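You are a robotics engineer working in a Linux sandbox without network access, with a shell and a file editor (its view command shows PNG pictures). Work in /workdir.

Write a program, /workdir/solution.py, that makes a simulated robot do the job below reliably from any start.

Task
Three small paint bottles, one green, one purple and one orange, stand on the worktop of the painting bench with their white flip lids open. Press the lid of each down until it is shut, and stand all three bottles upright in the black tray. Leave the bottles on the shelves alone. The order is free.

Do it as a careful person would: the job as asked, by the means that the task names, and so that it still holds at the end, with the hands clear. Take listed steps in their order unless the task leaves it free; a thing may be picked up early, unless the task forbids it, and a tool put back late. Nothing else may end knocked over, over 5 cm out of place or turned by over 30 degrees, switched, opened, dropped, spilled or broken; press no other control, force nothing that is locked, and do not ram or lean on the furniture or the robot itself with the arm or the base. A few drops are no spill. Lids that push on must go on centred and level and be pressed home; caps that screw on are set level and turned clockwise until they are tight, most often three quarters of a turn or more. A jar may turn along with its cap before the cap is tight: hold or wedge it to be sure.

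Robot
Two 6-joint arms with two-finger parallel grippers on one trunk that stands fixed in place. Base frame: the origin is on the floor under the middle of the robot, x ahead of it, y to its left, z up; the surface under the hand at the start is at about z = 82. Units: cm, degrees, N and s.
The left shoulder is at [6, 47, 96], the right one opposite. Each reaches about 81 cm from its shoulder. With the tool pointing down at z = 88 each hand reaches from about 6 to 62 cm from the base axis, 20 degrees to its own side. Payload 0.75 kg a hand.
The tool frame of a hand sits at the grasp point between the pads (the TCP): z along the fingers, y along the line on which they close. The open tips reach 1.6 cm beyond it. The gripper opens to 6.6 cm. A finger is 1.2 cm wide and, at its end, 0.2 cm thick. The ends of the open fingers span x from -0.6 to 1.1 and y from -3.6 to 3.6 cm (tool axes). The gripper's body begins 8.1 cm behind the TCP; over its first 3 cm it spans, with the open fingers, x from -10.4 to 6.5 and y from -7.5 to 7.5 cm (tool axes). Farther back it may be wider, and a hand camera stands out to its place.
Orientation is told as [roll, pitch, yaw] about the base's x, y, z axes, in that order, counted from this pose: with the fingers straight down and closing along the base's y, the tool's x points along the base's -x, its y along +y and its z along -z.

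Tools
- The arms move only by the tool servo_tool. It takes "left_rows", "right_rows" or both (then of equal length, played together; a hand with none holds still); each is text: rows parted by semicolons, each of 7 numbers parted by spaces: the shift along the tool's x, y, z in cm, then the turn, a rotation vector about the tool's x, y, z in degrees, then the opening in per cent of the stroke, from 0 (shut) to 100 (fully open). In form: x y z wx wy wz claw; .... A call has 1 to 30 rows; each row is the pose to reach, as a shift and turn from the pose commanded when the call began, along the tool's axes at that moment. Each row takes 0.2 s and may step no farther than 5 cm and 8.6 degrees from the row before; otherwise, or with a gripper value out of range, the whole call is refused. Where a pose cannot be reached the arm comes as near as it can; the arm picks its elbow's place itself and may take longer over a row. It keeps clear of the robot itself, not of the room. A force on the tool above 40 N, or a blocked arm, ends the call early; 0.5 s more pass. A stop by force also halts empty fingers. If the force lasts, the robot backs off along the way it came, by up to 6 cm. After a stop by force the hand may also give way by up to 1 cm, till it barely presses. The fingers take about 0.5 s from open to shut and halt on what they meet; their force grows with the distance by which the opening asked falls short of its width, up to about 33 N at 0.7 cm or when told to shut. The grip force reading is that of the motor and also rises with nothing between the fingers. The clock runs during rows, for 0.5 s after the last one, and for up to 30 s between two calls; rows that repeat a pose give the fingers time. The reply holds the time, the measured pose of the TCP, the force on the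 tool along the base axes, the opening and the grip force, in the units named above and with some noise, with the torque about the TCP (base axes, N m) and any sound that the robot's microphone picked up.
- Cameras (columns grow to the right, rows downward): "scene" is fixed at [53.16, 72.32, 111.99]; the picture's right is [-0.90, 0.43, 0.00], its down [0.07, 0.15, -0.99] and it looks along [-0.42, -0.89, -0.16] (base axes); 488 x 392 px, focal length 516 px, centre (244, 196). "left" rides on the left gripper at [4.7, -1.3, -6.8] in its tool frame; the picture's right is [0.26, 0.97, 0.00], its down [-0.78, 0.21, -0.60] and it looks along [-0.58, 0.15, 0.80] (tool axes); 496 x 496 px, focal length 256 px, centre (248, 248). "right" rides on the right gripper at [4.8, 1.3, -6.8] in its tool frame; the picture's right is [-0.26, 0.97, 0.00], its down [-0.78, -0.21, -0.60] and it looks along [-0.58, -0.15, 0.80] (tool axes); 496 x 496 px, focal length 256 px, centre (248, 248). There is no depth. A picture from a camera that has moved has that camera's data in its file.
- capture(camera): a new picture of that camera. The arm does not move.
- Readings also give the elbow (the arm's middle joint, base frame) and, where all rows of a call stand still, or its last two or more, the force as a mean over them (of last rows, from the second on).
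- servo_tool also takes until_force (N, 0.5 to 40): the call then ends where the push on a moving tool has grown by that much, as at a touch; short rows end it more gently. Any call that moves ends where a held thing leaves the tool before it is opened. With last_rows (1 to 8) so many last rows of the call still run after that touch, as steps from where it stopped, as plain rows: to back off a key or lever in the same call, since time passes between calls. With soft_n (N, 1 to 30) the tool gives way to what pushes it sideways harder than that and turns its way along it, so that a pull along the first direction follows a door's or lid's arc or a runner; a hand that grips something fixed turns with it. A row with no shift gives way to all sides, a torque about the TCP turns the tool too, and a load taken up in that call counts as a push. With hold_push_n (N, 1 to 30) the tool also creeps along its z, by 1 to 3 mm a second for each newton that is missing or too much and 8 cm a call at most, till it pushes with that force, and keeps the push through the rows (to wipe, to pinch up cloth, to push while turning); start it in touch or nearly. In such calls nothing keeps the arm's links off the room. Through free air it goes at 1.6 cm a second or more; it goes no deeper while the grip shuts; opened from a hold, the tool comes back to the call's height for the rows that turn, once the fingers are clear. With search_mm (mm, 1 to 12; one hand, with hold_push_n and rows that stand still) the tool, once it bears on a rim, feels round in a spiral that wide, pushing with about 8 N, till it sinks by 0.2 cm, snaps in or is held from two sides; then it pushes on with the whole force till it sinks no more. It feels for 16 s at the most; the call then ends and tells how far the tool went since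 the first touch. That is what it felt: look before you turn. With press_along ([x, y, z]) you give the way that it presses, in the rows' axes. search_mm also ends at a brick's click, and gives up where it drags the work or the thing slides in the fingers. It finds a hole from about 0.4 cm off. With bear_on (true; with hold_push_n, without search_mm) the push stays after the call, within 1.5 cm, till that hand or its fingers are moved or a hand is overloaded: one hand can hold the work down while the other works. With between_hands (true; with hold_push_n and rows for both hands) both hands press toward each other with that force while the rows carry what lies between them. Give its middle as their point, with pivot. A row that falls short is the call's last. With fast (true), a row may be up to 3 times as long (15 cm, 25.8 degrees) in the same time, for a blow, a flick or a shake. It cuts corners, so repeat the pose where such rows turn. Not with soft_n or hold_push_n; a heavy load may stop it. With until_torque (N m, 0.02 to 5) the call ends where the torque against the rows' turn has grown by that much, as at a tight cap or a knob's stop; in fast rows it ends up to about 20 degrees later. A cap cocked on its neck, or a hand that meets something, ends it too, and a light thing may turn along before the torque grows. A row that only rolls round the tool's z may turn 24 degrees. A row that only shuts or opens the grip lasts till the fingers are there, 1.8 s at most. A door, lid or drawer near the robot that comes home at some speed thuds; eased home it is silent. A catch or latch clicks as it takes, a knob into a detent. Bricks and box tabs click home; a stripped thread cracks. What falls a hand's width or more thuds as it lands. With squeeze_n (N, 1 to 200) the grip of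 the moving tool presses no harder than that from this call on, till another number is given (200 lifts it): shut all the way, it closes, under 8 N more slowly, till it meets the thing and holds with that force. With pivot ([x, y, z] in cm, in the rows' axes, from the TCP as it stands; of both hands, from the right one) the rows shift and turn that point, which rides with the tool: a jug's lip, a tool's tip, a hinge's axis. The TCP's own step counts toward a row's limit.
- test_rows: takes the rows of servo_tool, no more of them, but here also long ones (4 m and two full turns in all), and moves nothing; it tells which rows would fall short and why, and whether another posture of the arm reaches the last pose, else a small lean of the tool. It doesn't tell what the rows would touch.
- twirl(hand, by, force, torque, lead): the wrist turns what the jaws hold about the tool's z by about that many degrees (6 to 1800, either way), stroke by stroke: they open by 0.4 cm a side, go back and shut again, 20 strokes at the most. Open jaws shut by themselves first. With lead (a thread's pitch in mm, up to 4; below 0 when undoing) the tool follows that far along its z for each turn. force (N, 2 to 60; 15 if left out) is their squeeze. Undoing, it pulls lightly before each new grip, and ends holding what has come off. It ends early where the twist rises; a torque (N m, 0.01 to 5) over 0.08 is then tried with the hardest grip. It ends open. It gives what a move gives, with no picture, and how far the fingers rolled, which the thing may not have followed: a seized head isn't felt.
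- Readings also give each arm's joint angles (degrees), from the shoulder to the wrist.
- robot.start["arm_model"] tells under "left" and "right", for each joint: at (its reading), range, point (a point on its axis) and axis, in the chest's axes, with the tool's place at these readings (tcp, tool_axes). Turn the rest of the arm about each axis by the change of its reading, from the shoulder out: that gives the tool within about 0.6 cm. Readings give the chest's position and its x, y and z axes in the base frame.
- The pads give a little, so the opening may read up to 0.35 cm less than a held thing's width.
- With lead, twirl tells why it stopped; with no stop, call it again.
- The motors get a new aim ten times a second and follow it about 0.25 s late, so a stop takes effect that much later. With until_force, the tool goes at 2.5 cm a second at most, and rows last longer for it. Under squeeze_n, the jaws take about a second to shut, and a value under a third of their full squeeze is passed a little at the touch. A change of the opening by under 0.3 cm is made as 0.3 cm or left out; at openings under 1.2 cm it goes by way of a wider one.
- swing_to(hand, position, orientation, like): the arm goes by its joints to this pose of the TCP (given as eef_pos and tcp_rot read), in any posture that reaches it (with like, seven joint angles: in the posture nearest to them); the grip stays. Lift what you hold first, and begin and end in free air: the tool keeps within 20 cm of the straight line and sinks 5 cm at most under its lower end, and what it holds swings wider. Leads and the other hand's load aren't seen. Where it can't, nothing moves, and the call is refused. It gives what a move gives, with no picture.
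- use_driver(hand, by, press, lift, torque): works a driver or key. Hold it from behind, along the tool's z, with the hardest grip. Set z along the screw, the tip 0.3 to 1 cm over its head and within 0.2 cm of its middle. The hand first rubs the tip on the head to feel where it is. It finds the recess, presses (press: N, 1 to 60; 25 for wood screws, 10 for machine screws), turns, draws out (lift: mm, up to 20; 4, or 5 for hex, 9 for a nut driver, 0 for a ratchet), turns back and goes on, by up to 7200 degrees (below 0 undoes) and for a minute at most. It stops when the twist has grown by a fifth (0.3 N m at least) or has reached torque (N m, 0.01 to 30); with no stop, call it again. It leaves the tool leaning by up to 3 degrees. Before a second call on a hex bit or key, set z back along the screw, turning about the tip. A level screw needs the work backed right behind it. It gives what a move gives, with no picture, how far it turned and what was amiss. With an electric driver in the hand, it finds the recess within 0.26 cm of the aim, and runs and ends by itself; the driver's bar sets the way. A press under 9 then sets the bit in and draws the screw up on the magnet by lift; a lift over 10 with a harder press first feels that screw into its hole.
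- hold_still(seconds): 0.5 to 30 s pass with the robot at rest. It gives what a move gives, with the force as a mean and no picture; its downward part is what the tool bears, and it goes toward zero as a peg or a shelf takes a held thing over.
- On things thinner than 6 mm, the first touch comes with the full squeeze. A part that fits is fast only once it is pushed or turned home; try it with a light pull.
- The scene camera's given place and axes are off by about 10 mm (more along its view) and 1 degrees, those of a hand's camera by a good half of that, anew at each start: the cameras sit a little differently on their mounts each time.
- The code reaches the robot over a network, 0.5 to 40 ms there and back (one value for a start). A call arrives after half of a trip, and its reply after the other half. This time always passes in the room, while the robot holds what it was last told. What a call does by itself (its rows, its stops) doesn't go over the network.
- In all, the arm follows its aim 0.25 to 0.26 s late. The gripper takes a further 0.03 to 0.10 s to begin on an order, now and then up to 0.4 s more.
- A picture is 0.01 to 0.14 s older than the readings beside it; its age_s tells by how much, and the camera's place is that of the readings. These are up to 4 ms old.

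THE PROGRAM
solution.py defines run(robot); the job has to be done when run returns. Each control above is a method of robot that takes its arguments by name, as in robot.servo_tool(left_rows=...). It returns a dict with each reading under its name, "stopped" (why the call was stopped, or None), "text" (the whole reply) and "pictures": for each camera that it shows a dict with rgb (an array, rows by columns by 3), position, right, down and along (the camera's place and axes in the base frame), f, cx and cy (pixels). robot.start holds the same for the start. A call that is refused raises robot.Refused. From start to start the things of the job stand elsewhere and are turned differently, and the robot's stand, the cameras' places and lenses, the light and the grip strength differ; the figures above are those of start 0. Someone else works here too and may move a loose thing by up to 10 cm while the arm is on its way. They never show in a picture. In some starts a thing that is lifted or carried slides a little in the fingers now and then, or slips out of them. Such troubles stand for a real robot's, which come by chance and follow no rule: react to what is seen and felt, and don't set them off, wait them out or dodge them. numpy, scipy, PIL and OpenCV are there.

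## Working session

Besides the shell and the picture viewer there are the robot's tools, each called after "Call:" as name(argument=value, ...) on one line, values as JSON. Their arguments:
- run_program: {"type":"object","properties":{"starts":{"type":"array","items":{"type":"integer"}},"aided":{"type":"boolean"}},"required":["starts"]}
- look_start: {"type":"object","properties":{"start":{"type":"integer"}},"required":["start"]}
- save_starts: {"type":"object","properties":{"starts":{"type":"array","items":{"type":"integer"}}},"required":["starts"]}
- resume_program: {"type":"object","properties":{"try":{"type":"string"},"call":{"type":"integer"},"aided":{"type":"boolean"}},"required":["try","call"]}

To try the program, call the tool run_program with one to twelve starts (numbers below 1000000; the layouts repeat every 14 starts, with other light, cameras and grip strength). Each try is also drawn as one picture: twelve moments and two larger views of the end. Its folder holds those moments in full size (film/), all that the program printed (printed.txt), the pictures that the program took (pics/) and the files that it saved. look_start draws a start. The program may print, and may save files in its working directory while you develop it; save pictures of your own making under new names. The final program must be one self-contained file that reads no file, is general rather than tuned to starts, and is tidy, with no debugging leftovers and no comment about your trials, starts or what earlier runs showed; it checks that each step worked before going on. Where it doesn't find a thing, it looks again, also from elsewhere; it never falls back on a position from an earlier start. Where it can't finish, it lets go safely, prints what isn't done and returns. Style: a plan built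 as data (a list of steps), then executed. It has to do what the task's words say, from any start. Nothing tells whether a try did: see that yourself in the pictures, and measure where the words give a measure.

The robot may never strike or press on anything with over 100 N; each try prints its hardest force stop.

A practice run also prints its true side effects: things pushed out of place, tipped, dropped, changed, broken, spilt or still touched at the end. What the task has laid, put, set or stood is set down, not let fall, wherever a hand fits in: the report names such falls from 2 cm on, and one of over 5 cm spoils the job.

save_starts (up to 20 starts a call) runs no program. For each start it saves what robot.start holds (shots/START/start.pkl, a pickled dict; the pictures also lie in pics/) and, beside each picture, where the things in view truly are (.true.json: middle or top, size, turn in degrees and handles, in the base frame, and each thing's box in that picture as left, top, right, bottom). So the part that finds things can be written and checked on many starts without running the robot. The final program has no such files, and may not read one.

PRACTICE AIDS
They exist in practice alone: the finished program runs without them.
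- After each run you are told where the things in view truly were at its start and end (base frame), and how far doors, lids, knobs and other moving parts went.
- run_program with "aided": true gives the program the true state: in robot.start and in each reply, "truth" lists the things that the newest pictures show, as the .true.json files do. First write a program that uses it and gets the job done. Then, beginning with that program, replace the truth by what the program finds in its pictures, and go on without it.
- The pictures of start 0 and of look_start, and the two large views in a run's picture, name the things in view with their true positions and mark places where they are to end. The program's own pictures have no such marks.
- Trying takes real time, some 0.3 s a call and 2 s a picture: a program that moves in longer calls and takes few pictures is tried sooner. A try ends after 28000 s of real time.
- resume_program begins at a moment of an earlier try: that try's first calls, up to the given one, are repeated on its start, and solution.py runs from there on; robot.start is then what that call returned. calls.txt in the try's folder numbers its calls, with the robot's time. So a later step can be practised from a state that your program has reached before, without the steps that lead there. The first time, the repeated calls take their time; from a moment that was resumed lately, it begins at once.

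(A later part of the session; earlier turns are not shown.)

Call:
run_program(starts=[3,13,11,12,101,111], aided=true)

```text
start 3: the program ran to its end; ended at 186 s after 114 calls; force stops 0; side effects: none; picture: runs/011_start3/film.png
truly, at the start (base frame, cm): flip lid middle [43.1, 7.0, 92.4], turned to 100.0 degrees (shut 0.0, open 150.0); settled paint bottle middle [44.2, 8.6, 86.5], turned 145.0 degrees; block tray top [37.7, -12.5, 82.4], turned 67.0 degrees; flip lid middle [50.9, -33.1, 92.4], turned to 100.0 degrees (shut 0.0, open 150.0); settled paint bottle middle [49.2, -34.0, 86.5], turned -61.0 degrees; flip lid middle [36.0, 26.1, 92.4], turned to 100.0 degrees (shut 0.0, open 150.0); settled paint bottle middle [35.0, 27.7, 86.5], turned -148.0 degrees; soil block tray middle [37.7, -12.5, 83.2], turned 67.0 degrees; medium clay pot middle [59.5, -16.0, 87.3], turned 148.0 degrees; wide paint brush middle [53.8, 3.7, 83.1], turned 0.0 degrees; wooden name board middle [57.5, 74.0, 82.4], turned -87.0 degrees; wide paint brush middle [56.5, 3.5, 83.1], turned 0.0 degrees; wide paint brush middle [59.2, 3.3, 83.1], turned 0.0 degrees; banded clay pot middle [61.0, -30.0, 87.3], turned -91.0 degrees; ceramic brush rest middle [58.0, 4.5, 82.3], turned -90.0 degrees; wide paint brush middle [61.9, 3.1, 83.1], turned 0.0 degrees
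truly, at the end (base frame, cm): flip lid middle [45.1, 6.6, 91.6], turned to 0.1 degrees (shut 0.0, open 150.0); settled paint bottle middle [45.1, 6.6, 86.5], turned 147.0 degrees; block tray top [37.7, -12.5, 82.4], turned 67.0 degrees; flip lid middle [49.1, -33.5, 91.6], turned to -0.0 degrees (shut 0.0, open 150.0); settled paint bottle middle [49.1, -33.4, 86.5], turned -57.0 degrees; flip lid middle [35.4, 27.6, 91.6], turned to -0.0 degrees (shut 0.0, open 150.0); settled paint bottle middle [35.4, 27.6, 86.5], turned -143.0 degrees; river pebble middle [57.0, -41.9, 83.1], turned 104.0 degrees; copper plant tag middle [55.5, -52.0, 82.1], turned -84.0 degrees; red paint jar middle [57.0, 35.0, 84.6], turned -90.0 degrees; copper plant tag middle [55.5, -61.0, 82.1], turned -88.0 degrees; banded clay pot middle [61.0, -30.0, 87.3], turned -91.0 degrees; yellow paint jar middle [57.0, 27.5, 84.6], turned -90.0 degrees; tags and pebbles drawer middle [43.4, -45.3, 69.7], slid to 0.0 (shut 0.0, open 33.0); soil block tray middle [37.7, -12.5, 83.2], turned 67.0 degrees
truly, parts that move: flip lid turns from 0 (shut) to 150 (open) degrees: 100 at the start, 100 to 100 on the way, 100 at the end; flip lid turns from 0 (shut) to 150 (open) degrees: 100 at the start, 100 to 100 on the way, 100 at the end; flip lid turns from 0 (shut) to 150 (open) degrees: 100 at the start, 100 to 100 on the way, 100 at the end; tags and pebbles drawer slides from 0 (shut) to 330 (open) mm: 0 at the start, 0 to 0 on the way, 0 at the end; dryer switch turns from 0 (shut) to 44 (open) degrees: -0 at the start, -0 to -0 on the way, -0 at the end; banding wheel speed dial turns from 0 (shut) to 140 (open) degrees: 0 at the start, 0 to 0 on the way, 0 at the end; markers drawer slides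 from 0 (shut) to 330 (open) mm: 0 at the start, 0 to 0 on the way, 0 at the end; flip lid turns from 0 (shut) to 150 (open) degrees: 100.2 at the start, 100.2 to 100.2 on the way, 100.2 at the end
Not done: the green bottle does not stand in the tray.
Not done: the orange bottle does not stand in the tray.
Not done: the purple bottle does not stand in the tray.

start 13: the program ran to its end; ended at 200 s after 119 calls; force stops 0; side effects: none; picture: runs/011_start13/film.png
truly, at the start (base frame, cm): flip lid middle [49.9, 13.8, 92.4], turned to 100.0 degrees (shut 0.0, open 150.0); settled paint bottle middle [49.4, 15.6, 86.5], turned -164.0 degrees; block tray top [30.6, -5.8, 82.4], turned 87.0 degrees; flip lid middle [33.6, -19.8, 92.4], turned to 100.0 degrees (shut 0.0, open 150.0); settled paint bottle middle [31.8, -20.4, 86.5], turned -73.0 degrees; flip lid middle [29.5, 30.8, 92.4], turned to 100.0 degrees (shut 0.0, open 150.0); settled paint bottle middle [29.8, 28.9, 86.5], turned 9.0 degrees; soil block tray middle [30.6, -5.8, 83.2], turned 87.0 degrees; wide paint brush middle [53.8, 3.7, 83.1], turned 0.0 degrees; medium clay pot middle [59.5, -16.0, 87.3], turned 148.0 degrees; wide paint brush middle [56.5, 3.5, 83.1], turned 0.0 degrees; wide paint brush middle [59.2, 3.3, 83.1], turned 0.0 degrees; ceramic brush rest middle [58.0, 4.5, 82.3], turned -90.0 degrees; wide paint brush middle [61.9, 3.1, 83.1], turned 0.0 degrees; banded clay pot middle [61.0, -30.0, 87.3], turned -91.0 degrees; markers drawer middle [43.4, 10.0, 69.7], slid to 0.0 (shut 0.0, open 33.0)
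truly, at the end (base frame, cm): flip lid middle [50.6, 15.8, 91.6], turned to -0.0 degrees (shut 0.0, open 150.0); settled paint bottle middle [50.6, 15.7, 86.5], turned -161.0 degrees; block tray top [30.6, -5.8, 82.4], turned 87.0 degrees; flip lid middle [31.9, -20.3, 91.6], turned to -0.0 degrees (shut 0.0, open 150.0); settled paint bottle middle [32.0, -20.3, 86.5], turned -75.0 degrees; flip lid middle [29.7, 28.8, 91.6], turned to -0.0 degrees (shut 0.0, open 150.0); settled paint bottle middle [29.7, 28.9, 86.5], turned 7.0 degrees; river pebble middle [57.0, -41.9, 83.1], turned 104.0 degrees; copper plant tag middle [55.5, -52.0, 82.1], turned -84.0 degrees; red paint jar middle [57.0, 35.0, 84.6], turned -90.0 degrees; copper plant tag middle [55.5, -61.0, 82.1], turned -88.0 degrees; banded clay pot middle [61.0, -30.0, 87.3], turned -91.0 degrees; yellow paint jar middle [57.0, 27.5, 84.6], turned -90.0 degrees; tags and pebbles drawer middle [43.4, -45.3, 69.7], slid to 0.0 (shut 0.0, open 33.0)
truly, parts that move: flip lid turns from 0 (shut) to 150 (open) degrees: 100 at the start, 100 to 100 on the way, 100 at the end; flip lid turns from 0 (shut) to 150 (open) degrees: 100 at the start, 69.1 to 100.1 on the way, 69.1 at the end; flip lid turns from 0 (shut) to 150 (open) degrees: 100 at the start, 100 to 100 on the way, 100 at the end; markers drawer slides from 0 (shut) to 330 (open) mm: 0 at the start, 0 to 0 on the way, 0 at the end; tags and pebbles drawer slides from 0 (shut) to 330 (open) mm: 0 at the start, 0 to 0 on the way, 0 at the end; banding wheel speed dial turns from 0 (shut) to 140 (open) degrees: 0 at the start, 0 to 0 on the way, 0 at the end; dryer switch turns from 0 (shut) to 44 (open) degrees: -0 at the start, -0 to -0 on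 the way, -0 at the end; banding wheel head turns from 0 (shut) to 360 (open) degrees: 0 at the start, 0 to 0 on the way, 0 at the end
Not done: the green bottle does not stand in the tray.
Not done: the orange bottle does not stand in the tray.
Not done: the purple bottle does not stand in the tray.

start 11: the program ran to its end; ended at 226 s after 149 calls; force stops 0; side effects: none; picture: runs/011_start11/film.png
truly, at the start (base frame, cm): flip lid middle [47.7, 16.7, 92.4], turned to 100.0 degrees (shut 0.0, open 150.0); settled paint bottle middle [49.1, 15.4, 86.5], turned 45.0 degrees; block tray top [37.7, -1.7, 82.4], turned -97.0 degrees; flip lid middle [44.9, -19.7, 92.4], turned to 100.0 degrees (shut 0.0, open 150.0); settled paint bottle middle [43.1, -19.2, 86.5], turned -106.0 degrees; flip lid middle [33.6, 17.2, 92.4], turned to 100.0 degrees (shut 0.0, open 150.0); settled paint bottle middle [32.0, 16.1, 86.5], turned -54.0 degrees; soil block tray middle [37.7, -1.7, 83.2], turned -97.0 degrees; wooden name board middle [57.5, 74.0, 82.4], turned -87.0 degrees; wide paint brush middle [53.8, 3.7, 83.1], turned 0.0 degrees; brushes drawer middle [43.4, 65.3, 69.7], slid to 0.0 (shut 0.0, open 33.0); small clay saucer middle [59.5, 89.0, 83.1], turned 173.0 degrees; wide paint brush middle [56.5, 3.5, 83.1], turned 0.0 degrees; medium clay pot middle [59.5, -16.0, 87.3], turned 147.0 degrees; ceramic brush rest middle [58.0, 4.5, 82.3], turned -90.0 degrees; wide paint brush middle [59.2, 3.3, 83.1], turned 0.0 degrees
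truly, at the end (base frame, cm): flip lid middle [49.3, 15.0, 91.6], turned to -0.0 degrees (shut 0.0, open 150.0); settled paint bottle middle [49.3, 15.0, 86.5], turned 43.0 degrees; block tray top [37.7, -1.7, 82.4], turned -97.0 degrees; flip lid middle [44.9, -19.7, 92.4], turned to 100.0 degrees (shut 0.0, open 150.0); settled paint bottle middle [43.1, -19.2, 86.5], turned -106.0 degrees; flip lid middle [32.7, 17.1, 91.4], turned to 150.0 degrees (shut 0.0, open 150.0); settled paint bottle middle [30.6, 15.5, 86.5], turned -54.0 degrees; river pebble middle [57.0, -41.9, 83.1], turned 104.0 degrees; copper plant tag middle [55.5, -52.0, 82.1], turned -84.0 degrees; red paint jar middle [57.0, 35.0, 84.6], turned -90.0 degrees; copper plant tag middle [55.5, -61.0, 82.1], turned -88.0 degrees; yellow paint jar middle [57.0, 27.5, 84.6], turned -90.0 degrees; banded clay pot middle [61.0, -30.0, 87.3], turned -91.0 degrees; tags and pebbles drawer middle [43.4, -45.3, 69.7], slid to 0.0 (shut 0.0, open 33.0); blue paint jar middle [57.0, 20.0, 84.6], turned -90.0 degrees
truly, parts that move: flip lid turns from 0 (shut) to 150 (open) degrees: 100 at the start, 100 to 100 on the way, 100 at the end; flip lid turns from 0 (shut) to 150 (open) degrees: 100 at the start, 100 to 100 on the way, 100 at the end; flip lid turns from 0 (shut) to 150 (open) degrees: 100 at the start, 100 to 100 on the way, 100 at the end; brushes drawer slides from 0 (shut) to 330 (open) mm: 0 at the start, 0 to 0 on the way, 0 at the end; tags and pebbles drawer slides from 0 (shut) to 330 (open) mm: 0 at the start, 0 to 0 on the way, 0 at the end; banding wheel speed dial turns from 0 (shut) to 140 (open) degrees: 0 at the start, 0 to 0 on the way, 0 at the end; flip lid turns from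 0 (shut) to 150 (open) degrees: 100 at the start, 100 to 100 on the way, 100 at the end; flip lid turns from 0 (shut) to 150 (open) degrees: 100 at the start, 72.6 to 100 on the way, 72.6 at the end
shut_lid: the orange bottle's lid is not shut
Not done: the green bottle does not stand in the tray.
Not done: the orange bottle's lid is not shut.
Not done: the orange bottle does not stand in the tray.
Not done: the purple bottle's lid is not shut.
Not done: the purple bottle does not stand in the tray.

start 12: the program ran to its end; ended at 197 s after 125 calls; force stops 0; side effects: none; picture: runs/011_start12/film.png
truly, at the start (base frame, cm): flip lid middle [39.0, 16.6, 92.4], turned to 100.0 degrees (shut 0.0, open 150.0); settled paint bottle middle [38.8, 14.7, 86.5], turned -6.0 degrees; block tray top [34.5, -10.1, 82.4], turned -53.0 degrees; flip lid middle [39.9, -30.5, 92.4], turned to 100.0 degrees (shut 0.0, open 150.0); settled paint bottle middle [38.9, -32.1, 86.5], turned -32.0 degrees; flip lid middle [39.5, 22.8, 92.4], turned to 100.0 degrees (shut 0.0, open 150.0); settled paint bottle middle [37.7, 22.1, 86.5], turned -69.0 degrees; soil block tray middle [34.5, -10.1, 83.2], turned -53.0 degrees; wide paint brush middle [53.8, 3.7, 83.1], turned 0.0 degrees; blue paint jar middle [57.0, 20.0, 84.6], turned -90.0 degrees; wide paint brush middle [56.5, 3.5, 83.1], turned 0.0 degrees; yellow paint jar middle [57.0, 27.5, 84.6], turned -90.0 degrees; ceramic brush rest middle [58.0, 4.5, 82.3], turned -90.0 degrees; wide paint brush middle [59.2, 3.3, 83.1], turned 0.0 degrees; markers drawer middle [43.4, 10.0, 69.7], slid to 0.0 (shut 0.0, open 33.0); wide paint brush middle [61.9, 3.1, 83.1], turned 0.0 degrees
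truly, at the end (base frame, cm): flip lid middle [38.9, 14.5, 91.6], turned to -0.0 degrees (shut 0.0, open 150.0); settled paint bottle middle [38.9, 14.6, 86.5], turned -8.0 degrees; block tray top [34.5, -10.1, 82.4], turned -53.0 degrees; flip lid middle [39.9, -30.5, 92.4], turned to 100.0 degrees (shut 0.0, open 150.0); settled paint bottle middle [38.9, -32.1, 86.5], turned -32.0 degrees; flip lid middle [36.6, 23.2, 91.4], turned to 150.0 degrees (shut 0.0, open 150.0); settled paint bottle middle [34.0, 22.6, 86.5], turned -78.0 degrees; river pebble middle [57.0, -41.9, 83.1], turned 104.0 degrees; copper plant tag middle [55.5, -52.0, 82.1], turned -84.0 degrees; red paint jar middle [57.0, 35.0, 84.6], turned -90.0 degrees; copper plant tag middle [55.5, -61.0, 82.1], turned -88.0 degrees; yellow paint jar middle [57.0, 27.5, 84.6], turned -90.0 degrees; banded clay pot middle [61.0, -30.0, 87.3], turned -91.0 degrees; tags and pebbles drawer middle [43.4, -45.3, 69.7], slid to 0.0 (shut 0.0, open 33.0); soil block tray middle [34.5, -10.1, 83.2], turned -53.0 degrees; blue paint jar middle [57.0, 20.0, 84.6], turned -90.0 degrees
truly, parts that move: flip lid turns from 0 (shut) to 150 (open) degrees: 100 at the start, 100 to 100.6 on the way, 100.6 at the end; flip lid turns from 0 (shut) to 150 (open) degrees: 100 at the start, 100 to 100 on the way, 100 at the end; flip lid turns from 0 (shut) to 150 (open) degrees: 100 at the start, 100 to 100 on the way, 100 at the end; markers drawer slides from 0 (shut) to 330 (open) mm: 0 at the start, 0 to 0 on the way, 0 at the end; tags and pebbles drawer slides from 0 (shut) to 330 (open) mm: 0 at the start, 0 to 0 on the way, 0 at the end; flip lid turns from 0 (shut) to 150 (open) degrees: 41.2 at the start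, 41.2 to 41.2 on the way, 41.2 at the end; flip lid turns from 0 (shut) to 150 (open) degrees: 41.2 at the start, 41.2 to 41.2 on the way, 41.2 at the end; flip lid turns from 0 (shut) to 150 (open) degrees: 41 at the start, 41 to 41 on the way, 41 at the end
shut_lid: the orange bottle's lid is not shut
Not done: the green bottle does not stand in the tray.
Not done: the orange bottle's lid is not shut.
Not done: the orange bottle does not stand in the tray.
Not done: the purple bottle's lid is not shut.
Not done: the purple bottle does not stand in the tray.

start 101: the program ran to its end; ended at 180 s after 112 calls; force stops 0; side effects: none; picture: runs/011_start101/film.png
truly, at the start (base frame, cm): flip lid middle [43.1, 7.0, 92.4], turned to 100.0 degrees (shut 0.0, open 150.0); settled paint bottle middle [44.2, 8.6, 86.5], turned 145.0 degrees; block tray top [37.7, -12.5, 82.4], turned 67.0 degrees; flip lid middle [50.9, -33.1, 92.4], turned to 100.0 degrees (shut 0.0, open 150.0); settled paint bottle middle [49.2, -34.0, 86.5], turned -61.0 degrees; flip lid middle [36.0, 26.1, 92.4], turned to 100.0 degrees (shut 0.0, open 150.0); settled paint bottle middle [35.0, 27.7, 86.5], turned -148.0 degrees; soil block tray middle [37.7, -12.5, 83.2], turned 67.0 degrees; medium clay pot middle [59.5, -16.0, 87.3], turned 148.0 degrees; wide paint brush middle [53.8, 3.7, 83.1], turned 0.0 degrees; wide paint brush middle [56.5, 3.5, 83.1], turned 0.0 degrees; banded clay pot middle [61.0, -30.0, 87.3], turned -91.0 degrees; wide paint brush middle [59.2, 3.3, 83.1], turned 0.0 degrees; ceramic brush rest middle [58.0, 4.5, 82.3], turned -90.0 degrees; wide paint brush middle [61.9, 3.1, 83.1], turned 0.0 degrees; blue paint jar middle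 [57.0, 20.0, 84.6], turned -90.0 degrees
truly, at the end (base frame, cm): flip lid middle [44.8, 6.5, 91.6], turned to -0.0 degrees (shut 0.0, open 150.0); settled paint bottle middle [44.8, 6.5, 86.5], turned 146.0 degrees; block tray top [37.7, -12.5, 82.4], turned 67.0 degrees; flip lid middle [49.1, -34.0, 91.6], turned to -0.0 degrees (shut 0.0, open 150.0); settled paint bottle middle [49.2, -34.0, 86.5], turned -56.0 degrees; flip lid middle [35.2, 27.8, 91.6], turned to -0.0 degrees (shut 0.0, open 150.0); settled paint bottle middle [35.2, 27.8, 86.5], turned -145.0 degrees; copper plant tag middle [55.5, -52.0, 82.1], turned -84.0 degrees; river pebble middle [57.0, -41.9, 83.1], turned 104.0 degrees; red paint jar middle [57.0, 35.0, 84.6], turned -90.0 degrees; copper plant tag middle [55.5, -61.0, 82.1], turned -88.0 degrees; banded clay pot middle [61.0, -30.0, 87.3], turned -91.0 degrees; yellow paint jar middle [57.0, 27.5, 84.6], turned -90.0 degrees; tags and pebbles drawer middle [43.4, -45.3, 69.7], slid to 0.0 (shut 0.0, open 33.0); soil block tray middle [37.7, -12.5, 83.2], turned 67.0 degrees
truly, parts that move: flip lid turns from 0 (shut) to 150 (open) degrees: 100 at the start, 100 to 100 on the way, 100 at the end; flip lid turns from 0 (shut) to 150 (open) degrees: 100 at the start, 100 to 100 on the way, 100 at the end; flip lid turns from 0 (shut) to 150 (open) degrees: 100 at the start, 100 to 100 on the way, 100 at the end; tags and pebbles drawer slides from 0 (shut) to 330 (open) mm: 0 at the start, 0 to 0 on the way, 0 at the end; banding wheel speed dial turns from 0 (shut) to 140 (open) degrees: 0 at the start, 0 to 0 on the way, 0 at the end; markers drawer slides from 0 (shut) to 330 (open) mm: 0 at the start, 0 to 0 on the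 way, 0 at the end; flip lid turns from 0 (shut) to 150 (open) degrees: 100.3 at the start, 100.3 to 100.3 on the way, 100.3 at the end; flip lid turns from 0 (shut) to 150 (open) degrees: 72.6 at the start, 72.6 to 72.6 on the way, 72.6 at the end
Not done: the green bottle does not stand in the tray.
Not done: the orange bottle does not stand in the tray.
Not done: the purple bottle does not stand in the tray.

start 111: the program ran to its end; ended at 120 s after 76 calls; force stops 0; side effects: none; picture: runs/011_start111/film.png
truly, at the start (base frame, cm): flip lid middle [49.9, 13.7, 92.4], turned to 100.0 degrees (shut 0.0, open 150.0); settled paint bottle middle [49.4, 15.6, 86.5], turned -164.0 degrees; block tray top [30.6, -5.8, 82.4], turned 87.0 degrees; flip lid middle [33.6, -19.9, 92.4], turned to 100.0 degrees (shut 0.0, open 150.0); settled paint bottle middle [31.8, -20.4, 86.5], turned -73.0 degrees; flip lid middle [29.5, 30.8, 92.4], turned to 100.0 degrees (shut 0.0, open 150.0); settled paint bottle middle [29.8, 28.9, 86.5], turned 9.0 degrees; soil block tray middle [30.6, -5.8, 83.2], turned 87.0 degrees; wide paint brush middle [53.8, 3.7, 83.1], turned 0.0 degrees; wide paint brush middle [56.5, 3.5, 83.1], turned 0.0 degrees; medium clay pot middle [59.5, -16.0, 87.3], turned 147.0 degrees; ceramic brush rest middle [58.0, 4.5, 82.3], turned -90.0 degrees; wide paint brush middle [59.2, 3.3, 83.1], turned 0.0 degrees; blue paint jar middle [57.0, 20.0, 84.6], turned -90.0 degrees; yellow paint jar middle [57.0, 27.5, 84.6], turned -90.0 degrees; wide paint brush middle [61.9, 3.1, 83.1], turned 0.0 degrees
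truly, at the end (base frame, cm): flip lid middle [50.4, 16.0, 91.6], turned to 0.1 degrees (shut 0.0, open 150.0); settled paint bottle middle [50.4, 15.9, 86.5], turned -160.0 degrees; block tray top [30.6, -5.8, 82.4], turned 87.0 degrees; flip lid middle [33.6, -19.9, 92.4], turned to 100.0 degrees (shut 0.0, open 150.0); settled paint bottle middle [31.8, -20.4, 86.5], turned -73.0 degrees; flip lid middle [29.3, 30.6, 91.7], turned to 137.5 degrees (shut 0.0, open 150.0); settled paint bottle middle [29.8, 28.1, 86.5], turned 10.0 degrees; river pebble middle [57.0, -41.9, 83.1], turned 104.0 degrees; copper plant tag middle [55.5, -52.0, 82.1], turned -84.0 degrees; copper plant tag middle [55.5, -61.0, 82.1], turned -88.0 degrees; banded clay pot middle [61.0, -30.0, 87.3], turned -91.0 degrees; tags and pebbles drawer middle [43.4, -45.3, 69.7], slid to 0.0 (shut 0.0, open 33.0); blue paint jar middle [57.0, 20.0, 84.6], turned -90.0 degrees
truly, parts that move: flip lid turns from 0 (shut) to 150 (open) degrees: 100 at the start, 100 to 100 on the way, 100 at the end; flip lid turns from 0 (shut) to 150 (open) degrees: 100 at the start, 100 to 100 on the way, 100 at the end; flip lid turns from 0 (shut) to 150 (open) degrees: 100 at the start, 100 to 100 on the way, 100 at the end; markers drawer slides from 0 (shut) to 330 (open) mm: 0 at the start, 0 to 0 on the way, 0 at the end; tags and pebbles drawer slides from 0 (shut) to 330 (open) mm: 0 at the start, 0 to 0 on the way, 0 at the end; banding wheel speed dial turns from 0 (shut) to 140 (open) degrees: 0 at the start, 0 to 0 on the way, 0 at the end; banding wheel head turns from 0 (shut) to 360 (open) degrees: 0 at the start, 0 to 0 on the way, 0 at the end; flip lid turns from 0 (shut) to 150 (open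) degrees: 99.7 at the start, 99.7 to 99.7 on the way, 99.7 at the end
shut_lid: the orange bottle is not where it was
Not done: the green bottle does not stand in the tray.
Not done: the orange bottle's lid is not shut.
Not done: the orange bottle does not stand in the tray.
Not done: the purple bottle's lid is not shut.
Not done: the purple bottle does not stand in the tray.
```

```bash
cd /workdir/dev; python folds.py 011; grep -v 'find_' ../runs/011_start11/log.txt | sed -n '/shut_lid  orange/,$p' | head -60 | cut -c1-190
```

```text
start101 gre  (left ([ 0 15 15] 29.9) lid 100.3>72.7 tilt 3>0 up 0.0 shift 0.9 fz 6
start101 gre  (left ([ 0 10 15] 29.4) lid 71.5>49.8 tilt 9>0 up 0.1 shift 1.4 fz 2
start101 ora  (left ([ 0 15 0] 26.3) lid 100.2>71.0 tilt 2>0 up 0.0 shift 0.2 fz 5
start101 ora  (left ([ 0 10 0] 17.1) lid 70.8>49.7 tilt 3>0 up 0.0 shift 0.1 fz 5
start101 pur  (right ([0 5 0] 28.3) lid 100.1>70.4 tilt 1>0 up 0.0 shift 0.1 fz 5
start101 pur  (right ([0 5 0] 29.6) lid 70.2>38.0 tilt 2>0 up 0.0 shift 0.1 fz 5
start11 gre  (left ([180 35 0] 28.8) lid 100.4>72.2 tilt 0>0 up -0.1 shift 0.2 fz 5
start11 gre  (left ([180 35 0] 29.7) lid 72.6>22.0 tilt 2>0 up 0.0 shift 0.2 fz 2
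start11 ora  (left ([ 0 15 0] 28.8) lid 100.0>121.0 tilt 0>0 up -0.1 shift 0.9 fz 14
start11 ora  (left ([ 0 15 0] 29.6) lid 121.2>150.0 tilt 0>0 up 0.0 shift 0.6 fz 9
start11 ora  (left ([ 0 10 0] 22.1) lid 150.0>150.0 tilt 0>0 up -0.1 shift 0.0 fz 13
start11 ora  (left ([ 0 15 0] 25.8) lid 150.0>150.0 tilt 1>0 up 0.0 shift 0.0 fz 14
start11 ora  (left ([ 0 15 0] 32.1) lid 150.0>150.0 tilt 0>0 up -0.1 shift 0.0 fz 13
start11 ora  (left ([ 0 10 0] 22.1) lid 150.0>150.0 tilt 1>0 up 0.1 shift 0.0 fz 16
start11 ora  (left ([ 0 10 0] 24.8) lid 150.0>150.0 tilt 1>0 up 0.1 shift 0.1 fz 15
start11 ora  (left ([ 0 10 0] 24.9) lid 150.0>150.0 tilt 1>0 up 0.0 shift 0.0 fz 12
start111 gre  (left ([ 0 -20 0] 18.1) lid 99.7>81.3 tilt 0>0 up 0.0 shift 0.5 fz 3
start111 gre  (left ([ 0 -15 0] 25.9) lid 80.8>53.8 tilt 1>0 up 0.0 shift 0.5 fz 1
start111 ora  (left ([ 0 15 0] 28.5) lid 100.1>137.5 tilt 0>2 up 0.0 shift 0.9 fz 2
start111 ora  (left ([ 0 15 0] 29.9)
start12 gre  (left ([ 0 15 0] 27.8) lid 100.6>41.2 tilt 0>1 up 0.0 shift 0.1 fz -4
start12 gre  (left ([ 0 15 0] 30.7) lid 41.0>23.1 tilt 0>0 up -0.1 shift 0.1 fz 7
start12 ora  (left ([ 0 15 0] 28.7) lid 100.5>101.1 tilt 2>0 up 0.0 shift 0.2 fz 6
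start12 ora  (left ([ 0 15 0] 30.0) lid 101.5>118.1 tilt 0>0 up 0.0 shift 1.1 fz 3
start12 ora  (left ([ 0 15 0] 29.3) lid 119.2>148.0 tilt 0>0 up 0.0 shift 1.1 fz 2
start12 ora  (left ([ 0 10 0] 21.0) lid 148.9>150.0 tilt 0>0 up -0.1 shift 0.4 fz 6
start12 ora  (left ([ 0 10 0] 22.1) lid 150.0>150.0 tilt 0>0 up 0.0 shift 0.1 fz 4
start12 ora  (left ([ 0 10 0] 24.8) lid 150.0>150.0 tilt 0>0 up 0.0 shift 0.3 fz 5
start12 ora  (left ([ 0 15 0] 25.1) lid 150.0>150.0 tilt 0>0 up 0.0 shift 0.2 fz 6
start12 ora  (left ([ 0 10 0] 24.4) lid 150.0>150.0 tilt 0>0 up -0.1 shift 0.3 fz 4
start13 gre  (left ([ 0 -15 0] 27.9) lid 99.9>71.4 tilt 0>0 up -0.1 shift 0.6 fz 1
start13 gre  (left ([ 0 -15 0] 17.0) lid 71.3>52.9 tilt 1>0 up 0.0 shift 0.5 fz 4
start13 ora  (left ([ 0 15 0] 28.8) lid 100.3>24.3 tilt 2>0 up 0.0 shift 0.1 fz 9
start13 ora  (left ([ 0 15 0] 28.4)
start13 pur  (right ([ 0 15 0] 27.9) lid 100.1>69.1 tilt 2>0 up 0.1 shift 0.0 fz 6
start13 pur  (right ([ 0 15 0] 29.9) lid 69.6>22.5 tilt 2>0 up 0.0 shift 0.1 fz 6
start3 gre  (left ([ 0 15 15] 28.5) lid 100.2>75.1 tilt 3>0 up 0.1 shift 0.8 fz -0
start3 gre  (left ([ 0 10 15] 29.5) lid 75.9>55.7 tilt 10>0 up 0.2 shift 1.4 fz 0
start3 ora  (left ([ 0 15 0] 26.9) lid 102.6>74.0 tilt 2>0 up 0.0 shift 0.2 fz 5
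start3 ora  (left ([ 0 10 0] 16.9) lid 74.7>53.7 tilt 2>0 up 0.0 shift 0.2 fz 6
start3 pur  (right ([0 5 0] 28.0) lid 100.1>70.8 tilt 2>0 up 0.0 shift 0.1 fz 6
start3 pur  (right ([0 5 0] 30.0) lid 71.4>37.3 tilt 2>0 up 0.0 shift 0.2 fz 3
  99.4 >> shut_lid  orange
  99.4 >> fold  <orange [32.5 15.7 91.2] h33 lid100 tilt0>
  99.4    fold  <orange [32.5 15.7 91.2] h33 lid100 tilt0> -> (left ([ 0 15  0] 28.8)) 0.0s
 104.9    track  pic17 orange 3.0 -> <orange [32.5 16.5 90.4] h34 lid101 tilt0> 0.1s
 106.0       . l [35.83 18.75 98.84] [-0.2, 15.1, 34.6] w 4.8 f [13.8, -11.1, 2.0]  lid 100.0 btl [32.0, 16.1, 86.5] tilt 0 h 36.0 
 106.0    track  pic18 orange 3.0 -> <orange [32.5 16.5 90.3] h34 lid102 tilt0> 0.1s
 107.9       . l [34.57 18.1  94.42] [-0.1, 15.4, 34.4] w 4.8 f [2.2, -0.6, 6.2]  lid 100.0 btl [32.0, 16.1, 86.5] tilt 0 h 36.0 
 108.9       . l [34.63 17.97 94.42] [0.3, 15.0, 34.4] w 4.8 f [-10.5, 9.0, -2.1]  lid 100.0 btl [32.0, 16.1, 86.5] tilt 0 h 36.0 
 109.8       . l [34.7  18.01 94.4 ] [0.0, 15.1, 34.3] w 4.8 f [7.3, -7.1, 2.6]  lid 100.0 btl [32.0, 16.1, 86.5] tilt 0 h 36.0 
 109.8    track  pic19 orange 1.5 -> <orange [32.4 16.5 90.6] h34 lid100 tilt0> 0.1s
 111.1       . l [34.   17.48 92.61] [0.3, 15.1, 33.9] w 4.8 f [2.7, -1.1, 6.1]  lid 100.0 btl [32.0, 16.1, 86.5] tilt 0 h 36.0 
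 112.0       . l [34.26 17.75 92.69] [0.0, 14.9, 34.3] w 4.8 f [9.4, -10.0, -2.9]  lid 100.0 btl [32.0, 16.1, 86.5] tilt 0 h 36.0 
 114.2       . l [34.31 17.9  92.74] [-0.1, 14.8, 34.1] w 2.46 f [14.2, -9.7, -0.2]  lid 100.0 btl [32.0, 16.2, 86.6] tilt 0 h 36.0 
 116.7       . l [33.8  17.05 93.31] [-2.4, -14.5, 34.8] w 2.5 f [4.5, 0.0, 18.4]  lid 81.3 btl [32.0, 16.2, 86.5] tilt 0 h 37.0 
 118.3       . l [33.34 17.18 91.87] [-0.2, -14.0, 34.2] w 4.77 f [0.0, 0.3, 4.7]  lid 121.0 btl [31.2, 15.9, 86.5] tilt 0 h 38.0 
 120.0       . l [32.16 16.49 96.84] [-0.2, -13.9, 34.4] w 4.77 f [2.3, 0.1, -9.7]  lid 121.0 btl [31.2, 15.9, 86.5] tilt 0 h 38.0 
 120.0 >> fold  <orange [32.4 16.5 90.6] h34 lid72 tilt0>
 120.0    fold  <orange [32.4 16.5 90.6] h34 lid72 tilt0> -> (left ([ 0 15  0] 29.6)) 0.0s
 122.2    track  pic20 orange 3.0 -> <orange [31.8 16.3 90.6] h36 lid96 tilt0> 0.1s
 124.1       . l [33.88 17.85 94.62] [0.1, 15.2, 35.8] w 4.77 f [1.2, -1.2, 6.5]  lid 121.0 btl [31.2, 15.9, 86.5] tilt 0 h 38.0 
 125.0       . l [33.78 17.84 94.63] [0.3, 15.1, 35.8] w 4.77 f [2.1, -0.3, -5.4]  lid 121.0 btl [31.2, 15.9, 86.5] tilt 0 h 38.0 
 126.0       . l [34.01 17.85 94.77] [-0.1, 14.8, 35.8] w 4.77 f [0.2, -0.6, -7.3]  lid 121.0 btl [31.2, 15.9, 86.5] tilt 0 h 38.0 
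 126.0    track  pic21 orange 1.5 -> <orange [31.6 16.3 90.6] h36 lid116 tilt0> 0.1s
 127.5       . l [33.61 17.83 92.57] [0.0, 15.1, 36.1] w 4.77 f [2.1, -0.9, 6.2]  lid 121.0 btl [31.2, 15.9, 86.5] tilt 0 h 38.0 
 129.8       . l [33.52 17.82 92.4 ] [0.2, 15.1, 36.1] w 2.46 f [0.5, 0.6, 4.5]  lid 121.2 btl [31.2, 15.9, 86.6] tilt 0 h 39.0 
 132.4       . l [33.   17.2  92.16] [-0.9, -14.9, 36.3] w 2.43 f [5.1, -2.6, 12.5]  lid 150.0 btl [30.6, 15.8, 86.6] tilt 0 h 38.0 
 133.9       . l [32.67 17.31 91.35] [0.6, -14.5, 36.1] w 4.83 f [1.8, -1.1, 3.5]  lid 150.0 btl [30.6, 15.8, 86.5] tilt 0 h 38.0 
 135.7       . l [31.73 16.55 96.24] [0.6, -14.5, 36.0] w 4.83 f [0.8, -0.6, -9.0]  lid 150.0 btl [30.6, 15.8, 86.5] tilt 0 h 38.0 
 135.7 >> fold  <orange [31.6 16.3 90.6] h36 lid86 tilt0>
 135.7    fold  <orange [31.6 16.3 90.6] h36 lid86 tilt0> -> (left ([ 0 10  0] 22.1)) 0.0s
 137.6    track  pic22 orange 3.0 -> <orange [31.4 16.2 90.8] h40 lid108 tilt0> 0.1s
 139.6       . l [33.38 17.8  94.92] [0.1, 9.9, 39.8] w 4.83 f [2.4, 0.0, 5.7]  lid 150.0 btl [30.6, 15.8, 86.5] tilt 0 h 38.0 
 139.6    track  pic23 orange 1.5 -> <orange [31.1 16.1 90.7] h35 lid116 tilt0> 0.1s
 141.1       . l [33.08 17.47 92.52] [0.1, 10.1, 35.1] w 4.83 f [1.8, -1.5, 4.9]  lid 150.0 btl [30.6, 15.8, 86.5] tilt 0 h 38.0 
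 142.0       . l [33.   17.63 92.69] [0.1, 9.9, 34.6] w 4.83 f [12.7, -11.3, -0.1]  lid 150.0 btl [30.6, 15.8, 86.5] tilt 0 h 38.0 
 144.2       . l [32.96 17.64 92.73] [-0.1, 9.9, 34.6] w 2.46 f [5.9, -6.2, 0.6]  lid 150.0 btl [30.6, 15.8, 86.6] tilt 0 h 39.0 
 146.8       . l [32.71 17.04 92.94] [-1.9, -12.6, 34.6] w 2.46 f [4.6, -0.5, 19.2]  lid 150.0 btl [30.7, 15.8, 86.5] tilt 0 h 38.0 
 148.3       . l [32.32 17.14 91.77] [-0.1, -12.2, 34.3] w 4.74 f [1.3, -0.3, 6.1]  lid 150.0 btl [30.6, 15.8, 86.5] tilt 0 h 38.0 
 150.0       . l [31.34 16.48 96.76] [-0.2, -12.1, 34.1] w 4.74 f [0.5, -0.5, -8.1]  lid 150.0 btl [30.6, 15.8, 86.5] tilt 0 h 38.0 
 150.0 >> fold  <orange [31.1 16.1 90.7] h35 lid94 tilt0>
 150.0    fold  <orange [31.1 16.1 90.7] h35 lid94 tilt0> -> (left ([ 0 15  0] 25.8)) 0.0s
 152.0    track  pic24 orange 3.0 -> <orange [31.3 16.3 90.8] h36 lid120 tilt0> 0.1s
 154.0       . l [33.71 18.12 94.53] [-0.3, 15.0, 36.0] w 4.74 f [1.6, -0.3, 6.3]  lid 150.0 btl [30.6, 15.8, 86.5] tilt 0 h 38.0 
 154.0    track  pic25 orange 1.5 -> <orange [31.  16.2 90.5] h36 lid132 tilt0> 0.0s
 155.4       . l [33.17 17.86 92.18] [0.1, 14.9, 35.8] w 4.74 f [2.2, -0.8, 5.8]  lid 150.0 btl [30.6, 15.8, 86.5] tilt 0 h 38.0 
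 158.0       . l [33.16 17.89 92.09] [0.2, 14.9, 35.8] w 2.46 f [1.1, 0.6, 6.5]  lid 150.0 btl [30.6, 15.8, 86.6] tilt 0 h 39.0 
 160.6       . l [33.01 17.31 92.45] [-1.6, -11.4, 35.9] w 2.46 f [3.2, -0.8, 18.4]  lid 150.0 btl [30.6, 15.8, 86.6] tilt 1 h 39.0 
 162.1       . l [32.55 17.41 91.31] [0.2, -11.0, 35.5] w 4.77 f [1.8, -1.6, 4.5]  lid 150.0 btl [30.6, 15.8, 86.5] tilt 0 h 39.0 
 163.8       . l [31.81 16.95 96.34] [0.3, -10.9, 35.3] w 4.77 f [1.8, -0.4, -7.7]  lid 150.0 btl [30.6, 15.8, 86.5] tilt 0 h 39.0 
 163.8 >> fold  <orange [31.  16.2 90.5] h36 lid106 tilt0>
 163.8    fold  <orange [31.  16.2 90.5] h36 lid106 tilt0> -> (left ([ 0 15  0] 32.1)) 0.0s
 165.8       . l [34.28 18.6  98.8 ] [0.3, 15.0, 36.1] w 4.77 f [-13.2, 9.0, -4.2]  lid 150.0 btl [30.6, 15.8, 86.5] tilt 0 h 39.0 
 165.8    track  pic26 orange 3.0 -> <orange [31.1 16.3 90.6] h37 lid132 tilt0> 0.1s
 167.8       . l [33.76 18.29 94.26] [-0.3, 14.9, 36.1] w 4.77 f [2.1, -0.3, 6.0]  lid 150.0 btl [30.6, 15.8, 86.5] tilt 0 h 39.0 
 167.8    track  pic27 orange 1.5 -> <orange [30.9 16.2 90.4] h36 lid141 tilt0> 0.1s
 169.2       . l [33.2 17.8 91.9] [0.1, 14.7, 36.1] w 4.77 f [0.8, 0.1, 5.1]  lid 150.0 btl [30.6, 15.8, 86.5] tilt 0 h 39.0 
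 171.4       . l [33.17 17.72 91.77] [0.0, 15.0, 36.3] w 2.46 f [-3.0, 3.3, 3.0]  lid 150.0 btl [30.6, 15.8, 86.6] tilt 0 h 38.0 
 173.9       . l [32.94 17.12 92.23] [-1.8, -17.3, 37.2] w 2.46 f [4.0, -1.0, 17.9]  lid 150.0 btl [30.6, 15.8, 86.5] tilt 0 h 38.0 
 175.5       . l [32.35 17.23 91.09] [0.5, -17.2, 36.4] w 4.86 f [1.8, -1.9, 4.9]  lid 150.0 btl [30.6, 15.8, 86.5] tilt 0 h 38.0 
 177.2       . l [31.12 16.15 95.89] [0.7, -17.0, 36.7] w 4.86 f [0.7, -0.2, -8.7]  lid 150.0 btl [30.6, 15.8, 86.5] tilt 0 h 38.0 
```

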